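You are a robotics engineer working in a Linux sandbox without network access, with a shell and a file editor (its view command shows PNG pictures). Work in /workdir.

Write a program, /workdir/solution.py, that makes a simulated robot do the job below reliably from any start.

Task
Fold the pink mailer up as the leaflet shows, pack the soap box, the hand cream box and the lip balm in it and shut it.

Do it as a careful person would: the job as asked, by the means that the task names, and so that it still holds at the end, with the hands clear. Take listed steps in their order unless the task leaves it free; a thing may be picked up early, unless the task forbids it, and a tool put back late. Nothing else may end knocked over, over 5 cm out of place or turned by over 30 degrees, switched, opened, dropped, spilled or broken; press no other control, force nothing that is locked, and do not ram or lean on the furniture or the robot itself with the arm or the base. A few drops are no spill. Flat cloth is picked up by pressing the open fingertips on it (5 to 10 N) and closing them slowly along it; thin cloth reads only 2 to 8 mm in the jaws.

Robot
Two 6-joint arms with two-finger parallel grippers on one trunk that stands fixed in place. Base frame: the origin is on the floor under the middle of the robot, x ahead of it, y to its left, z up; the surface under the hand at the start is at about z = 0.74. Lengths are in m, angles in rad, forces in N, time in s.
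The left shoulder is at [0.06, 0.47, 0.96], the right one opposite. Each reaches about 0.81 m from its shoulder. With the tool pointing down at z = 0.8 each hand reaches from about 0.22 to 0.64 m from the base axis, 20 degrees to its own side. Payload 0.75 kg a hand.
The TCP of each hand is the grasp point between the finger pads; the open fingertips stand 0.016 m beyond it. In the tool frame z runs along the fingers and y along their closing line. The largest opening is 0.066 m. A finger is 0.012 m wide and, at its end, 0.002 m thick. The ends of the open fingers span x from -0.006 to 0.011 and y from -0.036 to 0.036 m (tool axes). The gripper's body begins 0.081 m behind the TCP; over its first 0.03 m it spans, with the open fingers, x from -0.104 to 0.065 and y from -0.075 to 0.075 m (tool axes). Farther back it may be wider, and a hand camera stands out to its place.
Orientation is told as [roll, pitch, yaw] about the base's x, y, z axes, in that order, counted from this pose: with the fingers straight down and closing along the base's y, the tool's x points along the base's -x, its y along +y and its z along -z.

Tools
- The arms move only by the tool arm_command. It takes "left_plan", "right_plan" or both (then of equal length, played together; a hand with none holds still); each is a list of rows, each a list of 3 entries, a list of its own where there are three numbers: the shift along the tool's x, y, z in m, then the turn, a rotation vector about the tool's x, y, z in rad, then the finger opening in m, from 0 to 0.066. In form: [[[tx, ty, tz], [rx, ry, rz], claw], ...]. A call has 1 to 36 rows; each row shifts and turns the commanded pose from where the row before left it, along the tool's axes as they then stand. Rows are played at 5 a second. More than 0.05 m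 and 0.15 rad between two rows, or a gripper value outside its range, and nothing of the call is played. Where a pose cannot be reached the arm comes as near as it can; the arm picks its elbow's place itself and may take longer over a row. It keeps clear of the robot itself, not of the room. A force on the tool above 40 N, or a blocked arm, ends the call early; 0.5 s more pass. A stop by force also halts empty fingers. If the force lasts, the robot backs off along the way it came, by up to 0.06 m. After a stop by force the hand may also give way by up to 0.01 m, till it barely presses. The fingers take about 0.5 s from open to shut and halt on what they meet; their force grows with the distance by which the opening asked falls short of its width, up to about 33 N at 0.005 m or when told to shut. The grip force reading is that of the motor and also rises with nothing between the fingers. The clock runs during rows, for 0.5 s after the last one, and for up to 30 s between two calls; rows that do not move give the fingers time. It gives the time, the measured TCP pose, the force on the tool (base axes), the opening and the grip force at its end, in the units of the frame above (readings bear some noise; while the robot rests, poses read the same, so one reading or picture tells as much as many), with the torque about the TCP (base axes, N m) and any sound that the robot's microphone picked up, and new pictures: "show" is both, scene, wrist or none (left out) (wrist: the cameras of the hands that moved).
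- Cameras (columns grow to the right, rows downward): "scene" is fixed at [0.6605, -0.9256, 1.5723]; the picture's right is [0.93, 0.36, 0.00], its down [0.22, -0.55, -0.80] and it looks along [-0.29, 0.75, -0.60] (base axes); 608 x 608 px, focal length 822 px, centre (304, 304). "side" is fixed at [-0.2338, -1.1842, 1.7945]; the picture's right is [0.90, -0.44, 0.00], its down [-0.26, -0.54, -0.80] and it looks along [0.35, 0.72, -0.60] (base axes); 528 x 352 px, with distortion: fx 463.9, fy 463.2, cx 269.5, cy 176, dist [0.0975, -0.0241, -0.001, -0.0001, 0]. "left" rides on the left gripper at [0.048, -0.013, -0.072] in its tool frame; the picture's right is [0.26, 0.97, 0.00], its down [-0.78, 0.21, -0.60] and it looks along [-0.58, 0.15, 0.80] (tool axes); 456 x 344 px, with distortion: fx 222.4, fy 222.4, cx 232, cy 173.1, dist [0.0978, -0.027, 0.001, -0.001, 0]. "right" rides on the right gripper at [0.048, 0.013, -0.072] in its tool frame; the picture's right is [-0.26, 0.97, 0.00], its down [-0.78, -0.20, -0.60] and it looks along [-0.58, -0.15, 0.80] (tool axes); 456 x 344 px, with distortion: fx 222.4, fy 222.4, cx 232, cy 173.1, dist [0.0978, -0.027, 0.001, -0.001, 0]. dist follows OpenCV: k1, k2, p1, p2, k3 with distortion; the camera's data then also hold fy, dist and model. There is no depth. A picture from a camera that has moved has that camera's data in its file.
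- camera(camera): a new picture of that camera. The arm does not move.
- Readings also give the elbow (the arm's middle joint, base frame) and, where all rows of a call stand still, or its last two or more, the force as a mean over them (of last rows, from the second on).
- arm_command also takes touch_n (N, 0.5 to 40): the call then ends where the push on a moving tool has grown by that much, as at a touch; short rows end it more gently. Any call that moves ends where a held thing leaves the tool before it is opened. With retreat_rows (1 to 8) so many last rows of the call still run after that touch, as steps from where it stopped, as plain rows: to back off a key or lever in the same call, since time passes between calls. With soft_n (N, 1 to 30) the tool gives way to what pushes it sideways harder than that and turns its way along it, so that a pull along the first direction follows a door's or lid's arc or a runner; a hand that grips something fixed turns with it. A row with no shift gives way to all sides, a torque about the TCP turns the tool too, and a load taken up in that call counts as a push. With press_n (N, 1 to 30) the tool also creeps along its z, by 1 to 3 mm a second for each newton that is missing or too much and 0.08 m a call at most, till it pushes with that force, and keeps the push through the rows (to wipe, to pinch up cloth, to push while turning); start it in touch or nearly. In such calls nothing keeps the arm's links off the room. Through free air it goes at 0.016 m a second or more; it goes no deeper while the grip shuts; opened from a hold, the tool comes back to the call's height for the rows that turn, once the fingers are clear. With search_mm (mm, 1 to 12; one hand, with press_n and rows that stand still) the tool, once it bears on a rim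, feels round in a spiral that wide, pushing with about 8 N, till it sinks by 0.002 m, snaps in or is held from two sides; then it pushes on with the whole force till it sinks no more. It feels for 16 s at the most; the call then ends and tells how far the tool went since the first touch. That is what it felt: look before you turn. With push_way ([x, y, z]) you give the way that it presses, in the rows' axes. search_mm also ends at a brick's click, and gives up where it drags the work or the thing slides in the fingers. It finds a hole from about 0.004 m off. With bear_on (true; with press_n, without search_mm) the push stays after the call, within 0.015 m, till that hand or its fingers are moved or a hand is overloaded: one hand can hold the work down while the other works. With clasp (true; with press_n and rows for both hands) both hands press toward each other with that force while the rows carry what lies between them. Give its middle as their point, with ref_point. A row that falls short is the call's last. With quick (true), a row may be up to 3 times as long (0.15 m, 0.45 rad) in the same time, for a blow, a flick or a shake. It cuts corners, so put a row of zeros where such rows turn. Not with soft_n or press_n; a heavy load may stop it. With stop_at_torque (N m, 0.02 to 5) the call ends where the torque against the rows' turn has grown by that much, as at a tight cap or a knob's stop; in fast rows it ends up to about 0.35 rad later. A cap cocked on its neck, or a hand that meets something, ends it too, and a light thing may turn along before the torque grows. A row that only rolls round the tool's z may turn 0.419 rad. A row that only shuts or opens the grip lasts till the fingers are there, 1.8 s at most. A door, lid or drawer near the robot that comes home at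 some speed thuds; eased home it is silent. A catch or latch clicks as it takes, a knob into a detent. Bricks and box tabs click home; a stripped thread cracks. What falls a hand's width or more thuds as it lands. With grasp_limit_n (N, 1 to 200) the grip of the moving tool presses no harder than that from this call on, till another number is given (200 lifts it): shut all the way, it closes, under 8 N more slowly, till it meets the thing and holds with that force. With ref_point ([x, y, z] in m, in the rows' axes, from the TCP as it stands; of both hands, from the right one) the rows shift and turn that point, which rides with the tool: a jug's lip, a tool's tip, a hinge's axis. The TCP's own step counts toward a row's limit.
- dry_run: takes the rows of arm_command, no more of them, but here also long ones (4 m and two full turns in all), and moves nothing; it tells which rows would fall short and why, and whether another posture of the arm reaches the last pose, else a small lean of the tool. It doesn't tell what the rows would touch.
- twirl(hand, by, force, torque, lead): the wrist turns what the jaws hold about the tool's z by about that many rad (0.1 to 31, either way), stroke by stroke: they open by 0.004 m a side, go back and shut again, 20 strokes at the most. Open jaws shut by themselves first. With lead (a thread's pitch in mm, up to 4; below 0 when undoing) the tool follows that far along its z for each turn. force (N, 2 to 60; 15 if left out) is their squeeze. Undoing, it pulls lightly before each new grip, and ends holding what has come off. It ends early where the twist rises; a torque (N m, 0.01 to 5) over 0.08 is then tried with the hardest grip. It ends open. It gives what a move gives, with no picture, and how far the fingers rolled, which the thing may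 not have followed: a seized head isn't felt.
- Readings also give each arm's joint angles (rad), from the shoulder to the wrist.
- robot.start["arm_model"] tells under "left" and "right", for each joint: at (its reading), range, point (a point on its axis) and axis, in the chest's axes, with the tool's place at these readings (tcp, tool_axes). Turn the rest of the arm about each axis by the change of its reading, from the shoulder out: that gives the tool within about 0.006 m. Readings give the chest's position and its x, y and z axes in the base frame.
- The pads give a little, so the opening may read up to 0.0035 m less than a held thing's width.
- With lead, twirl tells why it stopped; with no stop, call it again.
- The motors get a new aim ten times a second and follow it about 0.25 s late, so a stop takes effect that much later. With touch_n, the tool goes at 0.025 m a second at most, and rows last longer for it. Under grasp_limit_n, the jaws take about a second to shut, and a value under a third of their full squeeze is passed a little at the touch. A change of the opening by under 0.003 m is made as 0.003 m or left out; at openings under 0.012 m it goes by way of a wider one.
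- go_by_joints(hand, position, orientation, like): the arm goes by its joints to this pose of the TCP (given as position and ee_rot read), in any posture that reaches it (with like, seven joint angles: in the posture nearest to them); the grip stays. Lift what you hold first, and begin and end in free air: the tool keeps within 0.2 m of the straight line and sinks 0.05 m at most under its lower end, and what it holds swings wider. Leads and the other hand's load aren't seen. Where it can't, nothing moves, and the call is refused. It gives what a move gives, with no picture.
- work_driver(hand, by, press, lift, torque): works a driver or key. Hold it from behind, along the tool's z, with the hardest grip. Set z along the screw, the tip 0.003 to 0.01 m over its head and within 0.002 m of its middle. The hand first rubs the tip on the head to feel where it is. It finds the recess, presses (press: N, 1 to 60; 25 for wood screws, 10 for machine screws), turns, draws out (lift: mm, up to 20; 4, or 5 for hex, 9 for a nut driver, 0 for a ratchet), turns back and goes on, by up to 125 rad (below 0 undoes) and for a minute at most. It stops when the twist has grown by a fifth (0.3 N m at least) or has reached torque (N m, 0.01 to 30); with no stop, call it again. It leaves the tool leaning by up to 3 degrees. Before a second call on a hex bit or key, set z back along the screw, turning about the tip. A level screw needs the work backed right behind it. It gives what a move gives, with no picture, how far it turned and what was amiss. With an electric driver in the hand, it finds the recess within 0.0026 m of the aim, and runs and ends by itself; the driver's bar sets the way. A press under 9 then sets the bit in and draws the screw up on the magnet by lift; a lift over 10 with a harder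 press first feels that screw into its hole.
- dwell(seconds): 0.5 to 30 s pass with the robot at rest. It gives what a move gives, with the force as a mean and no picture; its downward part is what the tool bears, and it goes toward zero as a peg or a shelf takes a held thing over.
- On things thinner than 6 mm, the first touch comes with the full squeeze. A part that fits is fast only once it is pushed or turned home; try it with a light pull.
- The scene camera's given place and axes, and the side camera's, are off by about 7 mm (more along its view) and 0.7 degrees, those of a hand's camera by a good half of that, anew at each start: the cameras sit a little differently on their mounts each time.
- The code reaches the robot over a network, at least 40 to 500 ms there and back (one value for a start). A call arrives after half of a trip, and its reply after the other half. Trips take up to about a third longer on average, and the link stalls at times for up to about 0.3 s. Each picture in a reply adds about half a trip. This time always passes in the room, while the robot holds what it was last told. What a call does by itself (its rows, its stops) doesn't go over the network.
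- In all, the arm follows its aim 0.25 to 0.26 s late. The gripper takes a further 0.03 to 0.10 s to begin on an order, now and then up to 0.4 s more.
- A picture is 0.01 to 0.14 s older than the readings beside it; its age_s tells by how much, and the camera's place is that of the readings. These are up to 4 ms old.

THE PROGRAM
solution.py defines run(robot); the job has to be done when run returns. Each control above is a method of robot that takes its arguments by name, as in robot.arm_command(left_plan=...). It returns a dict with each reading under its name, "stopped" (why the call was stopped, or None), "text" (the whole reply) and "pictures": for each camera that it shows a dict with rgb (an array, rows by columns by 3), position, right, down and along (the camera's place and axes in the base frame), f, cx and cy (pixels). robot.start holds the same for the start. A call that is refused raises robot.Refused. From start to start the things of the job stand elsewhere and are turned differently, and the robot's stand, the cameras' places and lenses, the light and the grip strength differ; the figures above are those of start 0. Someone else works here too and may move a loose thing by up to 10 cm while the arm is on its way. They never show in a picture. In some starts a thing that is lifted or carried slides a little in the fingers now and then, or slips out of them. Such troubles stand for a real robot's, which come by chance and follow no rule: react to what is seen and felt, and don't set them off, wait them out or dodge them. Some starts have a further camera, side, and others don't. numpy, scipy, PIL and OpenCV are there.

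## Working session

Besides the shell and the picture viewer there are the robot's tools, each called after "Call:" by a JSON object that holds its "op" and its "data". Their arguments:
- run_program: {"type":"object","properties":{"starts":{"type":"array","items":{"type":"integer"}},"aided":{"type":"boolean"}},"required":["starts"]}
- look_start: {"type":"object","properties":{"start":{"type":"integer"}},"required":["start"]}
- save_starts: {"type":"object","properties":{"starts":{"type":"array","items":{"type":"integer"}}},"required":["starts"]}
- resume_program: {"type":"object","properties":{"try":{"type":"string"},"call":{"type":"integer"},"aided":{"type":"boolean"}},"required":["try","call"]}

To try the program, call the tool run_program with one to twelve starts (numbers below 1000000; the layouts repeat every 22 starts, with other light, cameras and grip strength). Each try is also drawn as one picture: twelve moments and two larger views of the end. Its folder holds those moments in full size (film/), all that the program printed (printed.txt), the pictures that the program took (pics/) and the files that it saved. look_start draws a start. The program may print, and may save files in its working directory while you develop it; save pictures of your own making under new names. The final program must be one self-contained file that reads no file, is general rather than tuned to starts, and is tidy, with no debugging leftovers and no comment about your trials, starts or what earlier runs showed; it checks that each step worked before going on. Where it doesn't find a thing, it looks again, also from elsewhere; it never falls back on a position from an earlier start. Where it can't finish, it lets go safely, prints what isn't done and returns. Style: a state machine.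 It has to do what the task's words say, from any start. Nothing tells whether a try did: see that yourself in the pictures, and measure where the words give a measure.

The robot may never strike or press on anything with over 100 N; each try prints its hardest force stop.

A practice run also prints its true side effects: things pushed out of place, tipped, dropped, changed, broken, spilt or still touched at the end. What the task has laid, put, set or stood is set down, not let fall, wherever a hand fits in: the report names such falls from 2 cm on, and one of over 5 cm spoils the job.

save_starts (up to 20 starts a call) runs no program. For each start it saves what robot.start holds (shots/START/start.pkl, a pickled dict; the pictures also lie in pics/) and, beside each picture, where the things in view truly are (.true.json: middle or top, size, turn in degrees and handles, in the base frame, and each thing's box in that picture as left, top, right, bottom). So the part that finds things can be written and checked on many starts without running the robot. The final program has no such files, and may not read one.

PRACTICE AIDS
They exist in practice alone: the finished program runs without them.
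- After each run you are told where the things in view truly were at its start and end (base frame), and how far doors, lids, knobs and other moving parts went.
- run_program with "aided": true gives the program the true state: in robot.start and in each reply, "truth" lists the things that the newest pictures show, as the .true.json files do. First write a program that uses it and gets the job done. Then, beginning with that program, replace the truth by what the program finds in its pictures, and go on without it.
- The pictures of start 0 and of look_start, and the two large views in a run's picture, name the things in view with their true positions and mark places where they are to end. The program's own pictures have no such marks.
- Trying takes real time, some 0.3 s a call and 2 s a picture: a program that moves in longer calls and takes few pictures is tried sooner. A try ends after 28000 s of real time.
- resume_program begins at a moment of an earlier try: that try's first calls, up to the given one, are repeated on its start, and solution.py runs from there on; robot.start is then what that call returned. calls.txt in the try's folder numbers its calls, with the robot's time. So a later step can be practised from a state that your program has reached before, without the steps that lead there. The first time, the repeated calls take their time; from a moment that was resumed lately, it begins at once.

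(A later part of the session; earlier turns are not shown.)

```bash
cd /workdir && ls && wc -l src/*.py && cat src/f_job.py
```

```text
__pycache__
build.py
clear.py
dev.py
dry.py
exp.py
geo.py
harness.py
last.sh
lib.py
mont.py
pics
runs
shots
solution.py
src
start0
t1.py
t10.py
t11.py
t12.py
t2.py
t3.py
t4.py
t5.py
t6.py
t7.py
t8.py
t9.py
v
viz.py
   39 src/a_head.py
   89 src/b_model.py
  207 src/c_vision.py
  265 src/d_arm.py
  113 src/e_eyes.py
  389 src/f_job.py
    1 src/z_dev.py
 1103 total
# ---------------------------------------------------------------- the job

class Job:
    def __init__(self, robot):
        self.robot = robot
        self.hands = Hands(robot)
        self.eyes = Eyes(robot, self.hands)
        self.left, self.right = self.hands.left, self.hands.right
        self.mailer = None

    def at(self, place, wrist, closing, gap=OPEN, finger=0, push=(0, 0, 0)):
        """An aim told in the mailer's frame (mm)."""
        return Aim(self.mailer.point(*place), self.mailer.axes @ tool_axes(wrist, closing), gap, finger,
                   self.mailer.axes @ push)

    def parked(self, arm):
        return Aim(vec(0.32, 0.3 * arm.side, 0.98), DOWN, OPEN)

    def survey(self):
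        self.mailer = search_blank([View(picture) for picture in self.robot.start['pictures'].values()])
        self.hands.play({arm: [self.parked(arm)] for arm in (self.left, self.right)})
        views = self.eyes.from_room()
        x, y = self.mailer.x, self.mailer.y
        for arm in (self.left, self.right):
            s = arm.side
            for (u, v, w), wrist, closing in (((30, 150, 170), (0.4, 0.1, 1), (0, 1, 0)),
                                              ((-20, 90, 130), (0.1, 0.6, 1), (0, 1, 0)),
                                              ((0, 90, 150), (-0.3, 0.1, 1), (s, 0, 0)),
                                              ((60, 170, 170), (0.1, 0.2, 1), (s, 0, 0))):
                axes = tool_axes(vec(1, s, 1) * wrist, closing)
                self.hands.travel(arm, Aim(vec(x, y, TABLE) + vec(u, s * v, w) / 1000, axes, OPEN))
                views.append(self.eyes.from_hand(arm))
            self.hands.travel(arm, self.parked(arm))
        self.mailer = self.eyes.calibrate(views, self.mailer)
        return views

    def on(self, panel, folds, place, wrist, closing, gap, finger=0, push=(0, 0, 0)):
        """An aim that rides on a panel: told on the flat blank, from the card's middle plane (mm)."""
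        R, t = self.mailer.folded(folds).frames()[panel]
        return Aim(R @ place / 1000 + t, R @ tool_axes(wrist, closing), gap, finger, R @ push)

    def bear(self, arm, push):
        """Aims at where the fingertip has got to, so that it exerts just the given force (mailer's axes)."""
        self.hands.go(arm, arm.aim._replace(point=arm.where(arm.aim.finger).point, push=self.mailer.axes @ push))

    def land(self, arm, aim, force):
        """Lowers a fingertip onto the surface at the aim and presses on it."""
        self.hands.travel(arm, aim.shifted(vec(0, 0, 0.008)), step=0.02)
        self.hands.settle(arm, 0.002)
        self.hands.go(arm, aim._replace(push=vec(0, 0, -5)), step=0.004)
        self.bear(arm, (0, 0, -force))

    def hold(self, arm, u, v, wrist, closing, force, brace=(0, 0)):
        aim = self.at((u, v, CARD), wrist, closing, 0)
        self.hands.travel(arm, arm.aim.shifted(vec(0, 0, 0.04)), aim.shifted(vec(0, 0, 0.05)))
        self.land(arm, aim, force)
        if any(brace):
            self.hands.go(arm, arm.aim._replace(push=self.mailer.axes @ vec(*brace, -force)))

    def let_go(self, arm, height=0.04):
        self.hands.go(arm, arm.aim._replace(push=vec(0, 0, 0)), arm.aim._replace(push=vec(0, 0, 0)).shifted(vec(0, 0, height)), step=0.015)

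    def lift_edge(self, arm, edge, inward, width, closing, angle, lean=(0, 0, 0), force=11):
        """Lifts a flat flap by the friction of a fingertip on its edge, so that its crease keeps it off the table."""
        inward, up = vec(*inward, 0), vec(0, 0, 1)
        finger = -int(np.sign(np.dot(closing, inward)))
        wrist = up - 0.33 * inward + lean
        start = self.at(vec(*edge, 0.5) - 8 * inward, wrist, closing, OPEN, finger)
        self.hands.travel(arm, start.shifted(vec(0, 0, 0.05)))
        self.land(arm, start, 2.5)
        st(self, 'landed', arm)
        height = self.mailer.local(arm.aim.point)[2]
        self.hands.go(arm, *[self.at(vec(*edge, height) + depth * inward, wrist, closing, OPEN, finger, push * inward - 3 * up)
                             for depth, push in ((0, 0), (2, force / 2), (2, force))], step=0.003, rest=1)
        st(self, 'at edge', arm)
        hinge = self.mailer.local(arm.where(finger).point) + width * inward
        self.hands.go(arm, *[self.at(hinge + width * (up * np.sin(a) - inward * np.cos(a)) + 5 * up, wrist, closing, OPEN, finger,
                                     force * inward * np.cos(a / 1.3)) for a in np.radians(np.linspace(0, angle, 8))], step=0.005)
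        st(self, 'lifted', arm)
        truth(self, (arm.hand,))
        away = arm.where(finger).shifted(self.mailer.axes @ (0.01 * up - 0.012 * inward))
        self.hands.go(arm, away, away.shifted(self.mailer.axes @ (-0.03 * inward)), step=0.015)

    def viewpoint(self, arm, target, toward_camera, distance):
        """The aim at which a hand's camera looks at the target (mailer's frame, mm), with the fingers below it."""
        along = -self.mailer.axes @ unit(toward_camera)
        down = unit(vec(0, 0, -1) + along * along[2])
        position, axes = self.eyes.in_tool[arm]
        tool = np.column_stack([np.cross(-down, along), -down, along]) @ axes.T
        tcp = self.mailer.point(*target) - along * distance / 1000 - tool @ position
        return Aim(tcp + tool @ vec(0.004, 0, 0.016), tool, OPEN)

    def look(self, arms=(), slack=0.01, **folds):
        views = self.eyes.from_room() + [self.eyes.from_hand(arm) for arm in arms]
        self.mailer, fit = self.eyes.track(views, self.mailer, slack, {name.replace('_', ' '): spread for name, spread in folds.items()})
        seen(self, fit, views)
        return fit

    def on_wing(self, state, grip, gap, push=(0, 0, 0), off=0):
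        (back, lid, wing), (place, slant, finger) = state, grip
        aim = self.on('left wing', {'back': back, 'lid': lid, 'left wing': wing}, (place, 98, -1.5 - off), (slant, 1, 0),
                      (0, 0, -finger), gap, finger)
        return aim._replace(push=self.mailer.axes @ push)

    def lift_wing(self):
        L, R = self.left, self.right
        self.hold(R, 150, -50, (-0.35, -0.45, 1), (1, -0.8, 0), 24)
        self.lift_edge(L, (184, 140.5), (0, -1), 53, (0, 1, 0), 50)
        self.mailer = self.mailer.folded({'left wing': 24})
        self.let_go(R)
        self.look([L], 0.003, left_wing=(0, 50))

    def pinch_wing(self, grip, angle):
        L, folds, (place, slant, _) = self.left, self.mailer.folds, grip
        state = folds['back'], folds['lid'], angle
        under = self.on_wing(state, grip, OPEN, off=2)
        outside = under._replace(point=self.on('left wing', {'left wing': 0}, (place + 25 * slant, 152, 3), (0, 1, 0), (0, 0, 1), 0).point)
        if folds['back'] > 20:
            outside = outside.shifted(self.mailer.frames()['lid'][0] @ vec(0, 0, -0.012))
        self.hands.travel(L, outside.shifted(vec(0, 0.02, 0.05)), outside)
        self.hands.settle(L, 0.002)
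        self.hands.go(L, under, step=0.01)
        self.hands.go(L, *[self.on_wing(state, grip, gap, off=4) for gap in (0.05, 0.035, 0.02, 0.014)])
        self.hands.settle(L, 0.002)
        st(self, 'ready', L)
        self.hands.go(L, self.on_wing(state, grip, 0), rest=3)
        st(self, 'pinched', L)
        self.grip = grip

    def bend_wing(self, *states, step=0.01):
        self.hands.go(self.left, *[self.on_wing(state[:3], self.grip, 0, (-state[3], 0, -state[4])) for state in states], step=step)
        self.mailer = self.mailer.folded(dict(zip(('back', 'lid', 'left wing'), states[-1])))
        st(self, f'{states[-1]}', self.left)
        truth(self, ('scene', 'right'))

    def carry(self, x, y, yaw):
        start, aims = self.mailer, []
        state = [start.folds[name] for name in ('back', 'lid', 'left wing')]
        for share in np.linspace(0, 1, 6)[1:]:
            self.mailer = start.moved(*(vec(x - start.x, y - start.y, yaw - start.yaw) * share))
            aims.append(self.on_wing(state, self.grip, 0).shifted(vec(0, 0, 0.004)))
        self.hands.go(self.left, *aims, step=0.012)
        truth(self)

    def drop_wing(self):
        L = self.left
        self.hands.go(L, L.aim.told_by(0)._replace(gap=0.03), rest=2)
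        self.hands.go(L, L.aim.shifted(-0.075 * L.aim.axes[:, 2]))

    def raise_back(self):
        L, R = self.left, self.right
        self.hold(R, -10, -125, (-0.1, -0.45, 1), (0, 1, 0), 24)
        self.pinch_wing((172, 0.2, 1), 58)
        self.bend_wing((15, 0, 50, 0, 0), (30, 3, 42, 0, 0), (45, 6, 30, 0, 1), (60, 8, 22, 0, 3), (75, 8, 10, 0, 4), (88, 8, 0, 0, 5))
        self.hands.wait(3)
        self.bend_wing((75, 5, 5, 0, 3), (60, 2, 10, 0, 0), (45, 0, 10, 0, 0))
        self.let_go(R, 0.08)
        self.carry(0.395, 0, 0)
        self.drop_wing()
        self.look_around(0.02, back=(10, 70), lid=(-10, 10), left_wing=(0, 30))

    def fold_back(self):
        L, R = self.left, self.right
        self.hold(R, -35, 10, (-0.8, -0.15, 1), (-0.87, 0.5, 0), 24)
        self.pinch_wing((145, 0.7, -1), 25)
        self.bend_wing((60, -5, 20, 1, 0), (75, -12, 15, 2, 2), (90, -18, 10, 3, 4), (105, -22, 5, 3, 6), (118, -24, 0, 2, 9))
        held = R.aim._replace(push=vec(0, 0, 0))
        way_out = [held.shifted(self.mailer.axes @ shift) for shift in (vec(-0.015, -0.01, 0.025), vec(-0.05, -0.03, 0.05))]
        self.hands.go(R, held, *way_out)
        self.bend_wing((130, -24, 0, 1, 9), (145, -24, 0, 1, 9))
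        self.hands.wait(15)
        self.bend_wing((130, -24, 0, 1, 9), (116, -24, 0, 2, 9))
        self.hands.go(R, way_out[0])
        self.land(R, held, 24)
        self.bend_wing((105, -22, 0, 2, 5), (92, -14, 5, 1, 1), (81, -4, 10, 0, 0))
        self.hands.go(R, held, *way_out)

    def look_from(self, arm, slack, **folds):
        self.hands.travel(arm, self.viewpoint(arm, (20, 60 * arm.side, 30), (-0.3, arm.side, 1.1), 280))
        return self.look([arm], slack, **folds)

    def look_around(self, slack, **folds):
        for arm in self.left, self.right:
            self.hands.travel(arm, self.viewpoint(arm, (20, 0, 30), (-0.3, arm.side, 1.1), 330))
        return self.look([self.left, self.right], slack, **folds)

    def against(self, panel, folds, place, wrist, closing, gap, finger=0, force=0, off=0):
        """An aim with a fingertip on a panel's outer face (place on the flat blank, mm), which pushes square to it."""
        R, t = self.mailer.folded(folds).frames()[panel]
        return Aim(R @ vec(*place, -CARD / 2 - off) / 1000 + t, self.mailer.axes @ tool_axes(wrist, closing), gap, finger, R[:, 2] * force)

    def front_aim(self, angle, force):
        lean = np.interp(angle, (30, 60, 100, 142), (0.42, 0.33, 0.33, 0.55))
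        edge = angle < 72
        aim = self.against('front', {'front': angle}, (-119 if edge else -106, 80), (-lean, -0.15, 1), (-1, 0, 0),
                           np.interp(angle, (20, 70), (OPEN, 0.032)), 1, force)
        return aim.shifted(aim.axes[:, 2] * 0.014 * edge)

    def rocked(self, aim, angle):
        pivot, rock = self.mailer.point(HALF_DEPTH, 0, 0), turn(self.mailer.axes[:, 1] * np.radians(angle))
        return aim._replace(point=pivot + rock @ (aim.point - pivot), axes=rock @ aim.axes)

    def prop_front(self):
        L, R = self.left, self.right
        level = L.aim.shifted(vec(0, 0, 0.001))
        self.hands.go(L, self.rocked(level, 20), step=0.005)
        truth(self)
        prop = self.at((-111, 80, 1), (-0.42, -0.15, 1), (-1, 0, 0), OPEN, 1)
        outside = prop.shifted(self.mailer.axes @ vec(-0.016, 0, 0.006))
        self.hands.travel(R, outside.shifted(vec(0, 0, 0.07)), outside)
        self.hands.settle(R, 0.002)
        self.hands.go(R, prop.shifted(vec(0, 0, 0.003)), prop._replace(push=vec(0, 0, -5)), step=0.004)
        self.bear(R, (0, 0, -6))
        st(self, 'prop', R)
        self.hands.go(L, self.rocked(level, 9), step=0.004)
        truth(self)
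        self.drop_wing()
        truth(self)

    def sweep_front(self, *steps):
        L, R = self.left, self.right
        aims = [self.front_aim(a, f) for a, f in steps]
        self.hands.play({R: aims, L: [L.aim._replace(push=vec(*-0.6 * aim.push[:2], -22)) for aim in aims]}, step=0.008)
        st(self, f'front {steps[-1]}', R)
        truth(self)

    def fold_front(self):
        L, R = self.left, self.right
        self.hold(L, -5, 150, (-0.06, 0.54, 1), (0, 1, 0), 22)
        truth(self)
        self.sweep_front((14, 5), (30, 6), (45, 6))
        self.sweep_front((60, 6), (75, 6), (90, 7), (108, 8))
        self.sweep_front((120, 8), (132, 9), (142, 10))
        self.hands.wait(15)
        self.sweep_front((130, 7), (115, 4), (100, 2), (85, 0), (74, 0))
        self.mailer = self.mailer.folded({'front': 82})
        self.let_go(R, 0.06)
        self.let_go(L, 0.06)
        self.look_around(0.01, front=(0, 100), back=(70, 90), lid=(-20, 10), left_wing=(0, 30))

    def hold_base(self, arm, force=20):
        self.hold(arm, -2, 50 * arm.side, (-0.25, 0.15 * arm.side, 1), (0, -1, 0), force)

    def hold_front(self, arm, force=20):
        """Takes the front wall between the whole length of the fingers, with their tips pressed on the base."""
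        def aim(gap, height):
            return self.on('front', {'front': 88.5}, (-HALF_DEPTH - height, 35 * arm.side, 0), (-1, 0.15 * arm.side, 0), (0, 0, arm.side), gap)

        self.hands.travel(arm, arm.aim.shifted(vec(0, 0, 0.04)), aim(0.04, 100))
        self.hands.travel(arm, aim(0.04, 50), aim(0.022, 25))
        self.land(arm, aim(0.014, 1.5), 2)
        self.hands.go(arm, arm.aim._replace(gap=0), rest=3)
        self.bear(arm, (0, 0, -force))
        st(self, 'front held', arm)

    def leave_front(self, arm):
        free = arm.aim._replace(push=vec(0, 0, 0))
        self.hands.go(arm, free, free._replace(gap=0.025), rest=2)
        self.hands.go(arm, arm.aim.shifted(-0.1 * arm.aim.axes[:, 2]))

    def leave_base(self, arm):
        free = arm.aim._replace(push=vec(0, 0, 0))
        self.hands.go(arm, free, *[free.shifted(self.mailer.axes @ vec(u, v * arm.side, w) / 1000)
                                   for u, v, w in ((-2, 10, 12), (-8, 26, 70), (-15, 70, 100))], step=0.015)

    def fold_ear(self, arm, wall):
        s, name, back = arm.side, f'{arm.hand} {wall} ear', wall == 'back'
        start, standing = self.mailer.folds[name], self.mailer.folds[wall]

        def aim(angle, force=0, off=4):
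            guide = np.interp(angle, (start, 100), (standing, 82)) if back else 88
            wrist = (-0.38 if back else np.interp(angle, (20, 110), (-0.35, 0.05)), 0.95 * s, 1)
            return self.against(name, {name: angle, wall: guide}, (76 if back else -72, (129 if back else 133) * s), wrist,
                                (-0.77 * s, -0.64, 0), 0, 0, force, off)

        behind = aim(start, off=18 if back else 12)
        way_in = [(-60, 15, 80), (-40, 28, 15), (0, 28, 10)] if back else [(20, 0, 80), (-10, 0, 60)]
        self.hands.travel(arm, *[behind.shifted(self.mailer.axes @ vec(u, v * s, w) / 1000) for u, v, w in way_in], behind)
        self.hands.settle(arm, 0.002)
        st(self, 'behind', arm)
        for angles in np.linspace(start, 70, 7), np.linspace(82, 140, 6):
            self.hands.go(arm, *[aim(angle, np.interp(angle, (start, start + 20, 140), (0, 2.5, 4))) for angle in angles], step=0.007)
            st(self, 'folded', arm)
            truth(self, ('scene', arm.hand))
        self.hands.wait(12)
        self.hands.go(arm, *[aim(angle, force) for angle, force in ((120, 2), (100, 1), (80, 0), (62, 0))], step=0.007)
        self.mailer = self.mailer.folded({name: 82})
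        self.hands.go(arm, arm.aim.shifted(self.mailer.axes @ vec(-0.01, 0.02 * s, 0.05)))
        truth(self, ('scene', arm.hand))

    def fold_ears(self, arm):
        holder = self.hands.other(arm)
        self.hold_front(holder)
        self.look_from(arm, 0.006, back=(60, 85))
        self.fold_ear(arm, 'back')
        self.fold_ear(arm, 'front')
        self.hands.travel(arm, arm.aim.shifted(vec(0, 0, 0.08)))
        self.leave_front(holder)
        s = arm.hand
        self.look_around(0.01, front=(65, 95), back=(65, 90), **{f'{s}_front_ear': (0, 110), f'{s}_back_ear': (0, 110)})

    def lift_flap(self, arm):
        s, holder = arm.side, self.hands.other(arm)
        self.hold_base(holder, 22)
        self.look_from(arm, 0.006)
        self.lift_edge(arm, (0, 228.5 * s), (0, -s), 130, (0, 1, 0), 45)
        self.look([arm], 0.003, **{f'{arm.hand}_outer': (0, 45)})

    def wall_aim(self, arm, outer, roll, force):
        """The inner fingertip against the side flap, as that is raised and then bent over by the angle roll."""
        s, hand = arm.side, arm.hand
        folds = {f'{hand} outer': outer, f'{hand} top': 0.82 * roll, f'{hand} inner': 0.18 * roll}
        stage = outer + roll
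        wrist = (np.interp(stage, (110, 165), (0.05, -0.55)), s * np.interp(stage, (20, 70, 110, 165), (0.5, 0.42, 0.3, 0.03)), 1)
        edge, depth = roll < 15, np.interp(outer, (30, 80), (0.014, 0.038))
        aim = self.against(f'{hand} inner', folds, (0, s * (229 if edge else 196)), wrist, (0, 1, 0),
                           0.048 if roll > 50 else 0, -s, force, np.interp(roll, (0, 90), (2, 0)))
        return aim.shifted(aim.axes @ vec(0, (0.38 * depth - 0.001) * s, depth) * edge)

    def astride(self, arm, outside, height, gap, inward, down):
        """The fingers to both sides of a side wall, told by the outer fingertip."""
        s = arm.side
        return self.at((3, s * outside, height), (-0.55, 0, 1), (0, 1, 0), gap, s, (0, -s * inward, -down))

    def right_back_wall(self, arm):
        s, name, start = arm.side, f'{arm.hand} back ear', self.mailer.folds['back']

        def aim(angle, gap, push=(0, 0, 0)):
            return self.on(name, {'back': angle, name: 86}, (93, 130 * s, 0), (1, 0.72 * s, 0), (0, 0, -s), gap)._replace(push=self.mailer.axes @ push)

        around = aim(start, 0.036)
        self.hands.travel(arm, around.shifted(-0.06 * around.axes[:, 2]))
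        self.hands.settle(arm, 0.002)
        self.hands.go(arm, around, step=0.012)
        self.hands.go(arm, aim(start, 0), rest=3)
        st(self, 'ear pinched', arm)
        self.hands.go(arm, *[aim(angle, 0, push) for angle, push in ((start + 4, (-2, 0, -6)), (90, (-2, 0, -10)))], step=0.003)
        self.mailer = self.mailer.folded({'back': 90})
        st(self, 'upright', arm)
        truth(self, ('scene', arm.hand))

    def withdraw(self, arm, gap, distance):
        """Lets go, and backs out along the fingers."""
        free = arm.where()._replace(gap=arm.aim.gap)
        self.hands.go(arm, free, free._replace(gap=gap), rest=2)
        self.hands.go(arm, arm.aim.shifted(-distance * arm.aim.axes[:, 2]))

    def roll_wall(self, arm):
        s, holder, hand = arm.side, self.hands.other(arm), arm.hand
        start = self.mailer.folds[f'{hand} outer']
        outside = self.wall_aim(arm, start, 0, 0).shifted(self.mailer.axes @ vec(0, 0.012 * s, -0.003))
        self.hands.travel(arm, outside.shifted(vec(0, 0, 0.04)), outside)
        self.hands.settle(arm, 0.002)
        for steps in ([(angle, 0, 2) for angle in np.linspace(start, 90, 7)], [(89, roll, 5) for roll in (15, 30, 45, 60, 75)]):
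            self.hands.go(arm, *[self.wall_aim(arm, *step) for step in steps], step=0.008)
            wlog(self, 'raised', arm)
        leaning = self.mailer.folds['back'] < 86
        if leaning:
            self.leave_base(holder)
            self.right_back_wall(holder)
        for steps in (((115, 74, 0.048, 0, 6), (114, 56, 0.044, -2, 6)),
                      ((105, 54, 0.034, 0, 7), (100, 52, 0.024, 3, 8), (100, 44, 0.021, 3, 6))):
            self.hands.go(arm, *[self.astride(arm, *step) for step in steps], step=0.003)
            wlog(self, 'rolled', arm)
        self.hands.wait(12)
        self.hands.go(arm, self.astride(arm, 100, 28, 0.022, 3, 4), self.astride(arm, 100, 15, 0.023, 2, 3), step=0.005)
        wlog(self, 'low', arm)
        clicks = self.hands.clicks
        shut = self.astride(arm, 100, 15, 0.01, 0, 0).told_by(0)._replace(gap=0)
        self.hands.go(arm, shut, rest=4, grasp_limit_n=19)
        wlog(self, 'shut', arm)
        self.hands.go(arm, shut.shifted(vec(0, 0, -0.01))._replace(push=vec(0, 0, -20)), step=0.002)
        wlog(self, 'slid', arm)
        self.withdraw(arm, 0.02, 0.085)
        self.mailer = self.mailer.folded({f'{hand} {name}': 90 for name in ('outer', 'top', 'inner', 'front ear', 'back ear')} | {'front': 88, 'back': 91})
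        self.press_wall(arm, 0, 19)
        wlog(self, 'pressed', arm)
        self.withdraw(arm, 0, 0.06)
        if leaning:
            self.withdraw(holder, 0.03, 0.07)
        else:
            self.leave_base(holder)
        self.look_around(0.01, lid=(-15, 5))
        return self.hands.clicks - clicks

    def press_wall(self, arm, u, force):
        aim = self.at((u, 93.5 * arm.side, 66), (-0.55, 0.15 * arm.side, 1), (0, 1, 0), 0)
        self.hands.travel(arm, aim.shifted(vec(0, 0, 0.025)))
        self.land(arm, aim, force)
```

```bash
cd /workdir && cat src/a_head.py src/b_model.py src/d_arm.py
```

```text
import re
from typing import NamedTuple

import cv2
import numpy as np
from scipy.optimize import least_squares
from scipy.spatial.transform import Rotation

TABLE = 0.74
SIDE = {'left': 1, 'right': -1}
DOWN = np.diag([-1.0, 1.0, -1.0])


def vec(*values):
    return np.array(values, float)


def unit(a):
    return np.asarray(a, float) / np.linalg.norm(a)


def turn(rotvec):
    return cv2.Rodrigues(np.asarray(rotvec, float))[0]


def rotvec_of(matrix):
    return Rotation.from_matrix(matrix).as_rotvec()


def rx(degrees):
    return turn(vec(np.radians(degrees), 0, 0))


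def ry(degrees):
    return turn(vec(0, np.radians(degrees), 0))


def rz(degrees):
    return turn(vec(0, 0, np.radians(degrees)))
# ---------------------------------------------------------------- shapes
# Mailer frame: origin on the table under the middle of the base, u toward the
# lid, v to the left, w up. Outlines and places in this frame are in mm.

CARD = 3.0
HALF_DEPTH, HALF_WIDTH, HEIGHT = 56.5, 98.3, 63.0


class Plate:
    """A prism: its outline, and points along the rims of both faces with the rims' directions (m)."""

    def __init__(self, outline, thickness):
        self.outline = np.array([(u, v, 0) for u, v in outline]) / 1000
        self.half = vec(0, 0, thickness / 2000)
        points, ways = [], []
        for a, b in zip(self.outline, np.roll(self.outline, -1, axis=0)):
            count = max(1, round(np.linalg.norm(b - a) / 0.004))
            points += [a + (b - a) * (i + 0.5) / count for i in range(count)]
            ways += [unit(b - a)] * count
        self.rim, self.ways = np.vstack([points + self.half, points - self.half]), np.vstack([ways, ways])


def mirrored(half):
    return half + [(u, -v) for u, v in half[::-1]]


def make_panels():
    """name: (parent, point on the hinge, hinge axis, plate), all on the flat blank"""
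    panels = {
        'base': (None, (0, 0), (1, 0), mirrored([(-56.5, 98.3), (56.5, 98.3)])),
        'front': ('base', (-56.5, 0), (0, 1), mirrored([(-109, 3), (-112, 8), (-119, 10), (-119, 95), (-56.5, 95)])),
        'back': ('base', (56.5, 0), (0, -1), mirrored([(56.5, 95), (119.4, 95)])),
        'lid': ('back', (119.4, 0), (0, -1), mirrored([(119.4, 87.5), (229.1, 87.5)])),
        'tuck': ('lid', (229.1, 0), (0, -1), mirrored([(229.1, 86), (266, 86), (273, 84.6), (279, 80.7),
                                                      (283, 75), (284.5, 68)])),
    }
    ear = [(60, 95), (60, 142), (63, 145), (103, 145), (116, 122), (118, 95)]
    sides = {
        'front ear': ('front', 95, [(-u, v) for u, v in ear]),
        'back ear': ('back', 95, ear),
        'outer': ('base', 98.3, [(-56.5, 98.3), (-56.5, 161.3), (56.5, 161.3), (56.5, 98.3)]),
        'top': ('{} outer', 161.3, [(-53, 161.3), (-53, 168.3), (53, 168.3), (53, 161.3)]),
        'inner': ('{} top', 168.3, [(-53, 168.3), (-50.5, 229), (-39, 229), (-38, 232), (-22, 232), (-21, 229),
                                    (21, 229), (22, 232), (38, 232), (39, 229), (50.5, 229), (53, 168.3)]),
        'wing': ('lid', 87.5, [(121, 87.5), (123, 98), (131, 111), (145, 124), (170, 140), (199, 141), (220, 87.5)]),
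    }
    for hand, s in SIDE.items():
        for name, (parent, v0, outline) in sides.items():
            panels[f'{hand} {name}'] = (parent.format(hand), (0, s * v0), (s, 0), [(u, s * v) for u, v in outline])
    return {name: (parent, vec(*point, 0) / 1000, vec(*axis, 0), Plate(outline, CARD))
            for name, (parent, point, axis, outline) in panels.items()}


PANELS = make_panels()


class Mailer:
    """Where the mailer lies (x, y in m, yaw in degrees) and how far each crease is folded (degrees)."""
    name = 'mailer'

    def __init__(self, x, y, yaw, folds=None):
        self.x, self.y, self.yaw = x, y, yaw
        self.folds = dict.fromkeys(PANELS, 0.0) | (folds or {})
        self.origin, self.axes = vec(x, y, TABLE), rz(yaw)

    def moved(self, x, y, yaw):
        return Mailer(self.x + x, self.y + y, self.yaw + yaw, self.folds)

    def folded(self, folds):
        return Mailer(self.x, self.y, self.yaw, self.folds | folds)

    def point(self, u, v, w):
        return self.origin + self.axes @ vec(u, v, w) / 1000

    def local(self, point):
        return (point - self.origin) @ self.axes * 1000

    def frames(self):
        """For each panel (R, t), which carry its place on the flat blank into the base frame."""
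        out = {'base': (self.axes, self.point(0, 0, CARD / 2))}
        for name, (parent, point, axis, _) in PANELS.items():
            if parent:
                R, t = out[parent]
                fold = turn(axis * np.radians(self.folds[name]))
                out[name] = R @ fold, t + R @ (point - fold @ point)
        return out

    def plates(self):
        return [(PANELS[name][3], R, t) for name, (R, t) in self.frames().items()]
# ---------------------------------------------------------------- the arms

OPEN = 0.066
JOINTS = [0, 1, 3, 4, 5, 6]
STIFFNESS = vec(90, 230, 250, 45, 85, 15)


def tool_axes(toward_wrist, closing):
    """The tool's axes, from the direction of the wrist as seen from the fingertips and the rough closing line."""
    z = -unit(toward_wrist)
    x = unit(np.cross(closing, z))
    return np.column_stack([x, np.cross(z, x), z])


class Aim(NamedTuple):
    """A true pose of a hand, told by a fingertip: that on the tool's +y or -y side, or (0) the point between them.

    push is the force (N, base axes) that the fingertip is to exert there.
    """
    point: np.ndarray
    axes: np.ndarray
    gap: float
    finger: int = 0
    push: np.ndarray = vec(0, 0, 0)

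    @property
    def tcp(self):
        return self.point - self.axes @ vec(0.004, self.finger * self.gap / 2, 0.016)

    def told_by(self, finger):
        return self._replace(point=self.point + self.axes[:, 1] * (finger - self.finger) * self.gap / 2, finger=finger)

    def shifted(self, shift):
        return self._replace(point=self.point + shift)

    def toward(self, other, share):
        start = self.told_by(other.finger)
        return Aim(start.point + (other.point - start.point) * share,
                   turn(rotvec_of(other.axes @ start.axes.T) * share) @ start.axes,
                   start.gap + (other.gap - start.gap) * share, other.finger,
                   start.push + (other.push - start.push) * share)


class Arm:
    """One arm: its kinematics, the errors of its readings, and the lead that makes up for its joints' friction."""

    def __init__(self, hand, start):
        self.hand, self.side = hand, SIDE[hand]
        model = start['arm_model'][hand]
        chest, frame = np.array(start['chest position']), np.array(start['chest axes'])
        self.rest = np.array(model['at'])[JOINTS]
        self.limits = np.array(model['range'])[JOINTS].T
        self.pivots = chest + np.array(model['point'])[JOINTS] @ frame
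        self.hinges = np.array([unit(axis) for axis in np.array(model['axis'])[JOINTS] @ frame])
        self.rest_tcp = chest + np.array(model['tcp']) @ frame
        self.rest_axes = Rotation.from_matrix((np.array(model['tool_axes']) @ frame).T).as_matrix()
        self.offsets, self.calibrated, self.mount = np.zeros(6), np.zeros(6), np.zeros(6)
        self.band, self.sag = np.radians([0.3, 0.6, 0.5, 0.35, 0.3, 0.4]), np.zeros(6)
        self.note(start)
        self.halt(self.gap)

    def note(self, reply):
        self.joints = np.array(reply[f'{self.hand}_joint angles'])[JOINTS]
        self.gap = float(np.clip(reply[f'{self.hand}_finger_gap'], 0, OPEN))
        self.force = np.array(reply[f'{self.hand}_wrist_force'])

    def halt(self, gap):
        """Takes the pose that is read for the one that was commanded."""
        self.sent, self.wanted = self.joints.copy(), self.joints.copy()
        self.drift, self.trim, self.load = np.zeros(6), np.zeros(6), np.zeros(6)
        self.aim = self.where()._replace(gap=gap)

    def set_offsets(self, offsets):
        """Takes new errors for the joints' readings; the hand stays where it is."""
        self.offsets = offsets
        self.aim = self.pose_at(self.wanted, self.aim.gap).told_by(self.aim.finger)._replace(push=self.aim.push)

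    def forward(self, joints):
        """The TCP's place and axes, and their Jacobian."""
        R, t, hinges, pivots = np.eye(3), np.zeros(3), [], []
        for hinge, pivot, angle in zip(self.hinges, self.pivots, joints - self.rest):
            hinges.append(R @ hinge)
            pivots.append(R @ pivot + t)
            step = turn(hinges[-1] * angle)
            R, t = step @ R, step @ (t - pivots[-1]) + pivots[-1]
        tcp = R @ self.rest_tcp + t
        return tcp, R @ self.rest_axes, np.hstack([np.cross(hinges, tcp - np.array(pivots)), hinges]).T

    def inverse(self, aim, joints):
        """The readings, near the given ones, at which the hand truly stands at the aim, or as near as it comes."""
        low, high = self.limits + vec(0.05, -0.05)[:, None]
        low[2] = 0.3
        for _ in range(12):
            tcp, axes, jacobian = self.forward(joints + self.offsets)
            scale = vec(1, 1, 1, 0.1, 0.1, 0.1)
            miss, jacobian = np.r_[aim.tcp - tcp, rotvec_of(aim.axes @ axes.T)] * scale, jacobian * scale[:, None]
            if np.linalg.norm(miss) < 1e-4:
                break
            step = np.linalg.solve(jacobian.T @ jacobian + 2e-5 * np.eye(6), jacobian.T @ miss)
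            if joints[2] + step[2] < low[2]:
                jacobian[:, 2] = 0
                step = np.linalg.solve(jacobian.T @ jacobian + 2e-4 * np.eye(6), jacobian.T @ miss)
            joints = np.clip(joints + step, low, high)
        return joints

    def pose_at(self, joints, gap):
        tcp, axes, _ = self.forward(joints + self.offsets)
        return Aim(tcp + axes @ vec(0.004, 0, 0.016), axes, gap)

    def miss(self, aim, joints):
        """How far (m) the hand stands from the aim at these readings; a turn counts as its arc at 0.1 m."""
        pose = self.pose_at(joints, aim.gap)
        return np.linalg.norm(pose.tcp - aim.tcp) + 0.1 * np.linalg.norm(rotvec_of(pose.axes @ aim.axes.T))

    def posture(self, aim):
        """The readings that reach the aim with the wrist bent the usual way."""
        found = []
        for roll in 0, -2, 2:
            joints = np.r_[self.rest[:5], roll]
            start = self.pose_at(joints, aim.gap)
            for share in np.linspace(0.2, 1, 5):
                joints = self.inverse(start.toward(aim, share), joints)
            if joints[4] < 0:
                joints[3:] = joints[3] - np.copysign(np.pi, joints[3]), -joints[4], joints[5] - np.copysign(np.pi, joints[5])
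                joints = self.inverse(aim, joints)
            found.append(joints)
            if self.miss(aim, joints) < 0.001:
                break
        return min(found, key=lambda joints: self.miss(aim, joints))

    def route(self, aims):
        """Fills in aims between the given ones where the hand has to turn far, so that its wrist can follow."""
        last, joints, out = self.aim, self.wanted, []
        for aim in aims:
            goal = self.posture(aim)
            count = int(np.abs(goal - joints)[3:].max() / 0.4) + 1
            for share in np.linspace(0, 1, count + 1)[1:-1]:
                out.append(last.told_by(0).toward(aim.told_by(0), share)._replace(
                    axes=self.forward(joints + (goal - joints) * share + self.offsets)[1]))
            out.append(aim)
            last, joints = aim, goal
        return out

    def where(self, finger=0):
        """Where the hand truly is."""
        return self.pose_at(self.joints, self.gap).told_by(finger)

    def lag(self):
        """From the hand to its aim."""
        return self.aim.tcp - self.where().tcp

    def command(self, aim):
        """Carries the command on to the aim; gives the joint angles and the opening to ask for."""
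        joints = self.inverse(aim, self.wanted)
        load = self.forward(joints)[2].T @ np.r_[aim.push, np.cross(aim.point - aim.tcp, aim.push)] / STIFFNESS
        self.drift = np.clip(self.drift + (joints + load - self.wanted - self.load) / np.radians(0.15), -1, 1)
        self.trim *= np.exp(-np.abs(joints - self.wanted) / 0.05)
        self.aim, self.wanted, self.load = aim, joints, load
        return joints + load + self.sag + self.band * self.drift + self.trim, float(np.clip(aim.gap, 0, OPEN))

    def row(self, joints):
        """The shift and the turn from the last command to these joint angles."""
        before, axes, _ = self.forward(self.sent)
        after, new_axes, _ = self.forward(joints)
        return (after - before) @ axes, rotvec_of(axes.T @ new_axes)

    def learn_friction(self):
        """After a move through free air: how far the joints trail."""
        miss = np.clip(self.wanted + self.trim - self.joints, -0.01, 0.01) * (np.abs(self.drift) > 0.99)
        self.sag += 0.1 * miss
        self.band = np.clip(self.band + 0.15 * miss * self.drift, 0.002, 0.03)

    def correct(self):
        """Sets the next row to take up what is left between the hand and its aim."""
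        miss = self.wanted - self.joints
        way = np.where(np.abs(miss) > np.radians(0.06), np.sign(miss), 0)
        self.trim += np.where(way * self.drift > 0.99, miss, 0)
        self.drift = np.where(way != 0, way, self.drift)


class Blocked(Exception):
    """A hand was stopped on its way."""


class Hands:
    """Moves the two arms along straight lines between aims."""

    def __init__(self, robot):
        self.robot = robot
        self.left, self.right = Arm('left', robot.start), Arm('right', robot.start)
        self.reply = robot.start
        self.clicks = 0

    def other(self, arm):
        return self.right if arm is self.left else self.left

    def note(self, reply):
        self.reply = reply
        self.clicks += reply['text'].count('click')
        self.left.note(reply)
        self.right.note(reply)

    @staticmethod
    def add_rows(rows, commands):
        """Adds the row, or as many as its length needs, that takes each arm to its command."""
        steps = [arm.row(joints) for arm, (joints, _) in commands.items()]
        count = 1 + int(max(max(np.linalg.norm(shift) / 0.045, np.linalg.norm(turned) / 0.135) for shift, turned in steps))
        for arm, (joints, gap) in commands.items():
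            for between in np.linspace(arm.sent, joints, count + 1)[1:]:
                shift, turned = arm.row(between)
                rows[arm].append([shift.tolist(), turned.tolist(), gap])
                arm.sent = between

    def play(self, paths, step=0.03, rest=0, holding=False, **options):
        """Takes each arm through its aims, side by side, by at most step (m) a row; rest rows stand still.

        Unless a hand is holding something, card that slips out from between its fingers does not end the move.
        """
        stages = [dict(zip(paths, aims)) for aims in zip(*paths.values())]
        rows, beginnings = {arm: [] for arm in paths}, []
        for stage in stages:
            beginnings.append(len(next(iter(rows.values()))))
            starts = {arm: arm.aim.told_by(aim.finger) for arm, aim in stage.items()}
            count = int(np.ceil(max(max(np.linalg.norm(aim.point - starts[arm].point) / step,
                                        np.linalg.norm(aim.tcp - starts[arm].tcp) / 0.033,
                                        np.linalg.norm(aim.push - starts[arm].push) / 6,
                                        np.linalg.norm(rotvec_of(aim.axes.T @ starts[arm].axes)) / 0.1, 1)
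                                    for arm, aim in stage.items()) - 1e-6))
            for i in range(1, count + 1):
                self.add_rows(rows, {arm: arm.command(starts[arm].toward(aim, i / count)) for arm, aim in stage.items()})
        for arm, plan in rows.items():
            plan += [[[0, 0, 0], [0, 0, 0], plan[-1][2]]] * rest
        length = len(next(iter(rows.values())))
        for first in range(0, length, 36):
            plans = {f'{arm.hand}_plan': plan[first:first + 36] for arm, plan in rows.items()}
            now = {name: value for name, value in options.items() if name != 'show' or first + 36 >= length}
            self.note(self.robot.arm_command(**plans, **now))
            trouble = self.reply['stopped'] or 'out of reach' in self.reply['text'] and 'a hand cannot get there'
            if trouble:
                for arm in paths:
                    arm.halt(arm.gap if arm.gap > 0.004 else 0)
                if holding or 'left the tool' not in trouble:
                    raise Blocked(trouble)
                row = re.search(r'row (\d+)', trouble)
                stage = np.searchsorted(beginnings, first + (int(row[1]) if row else 36)) - 1
                return self.play({arm: aims[stage:] for arm, aims in paths.items()}, step, rest, **options)

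    def go(self, arm, *aims, **options):
        self.play({arm: aims}, **options)

    def travel(self, arm, *aims, **options):
        """A move that ends in free air."""
        self.go(arm, *arm.route(aims), **options)
        arm.learn_friction()

    def settle(self, arm, tolerance=0.0012):
        """Brings a hand in free air to within the tolerance of its aim."""
        for _ in range(4):
            if np.linalg.norm(arm.lag()) < tolerance:
                break
            arm.correct()
            self.go(arm, arm.aim)

    def wait(self, seconds):
        self.note(self.robot.dwell(seconds=seconds))
```

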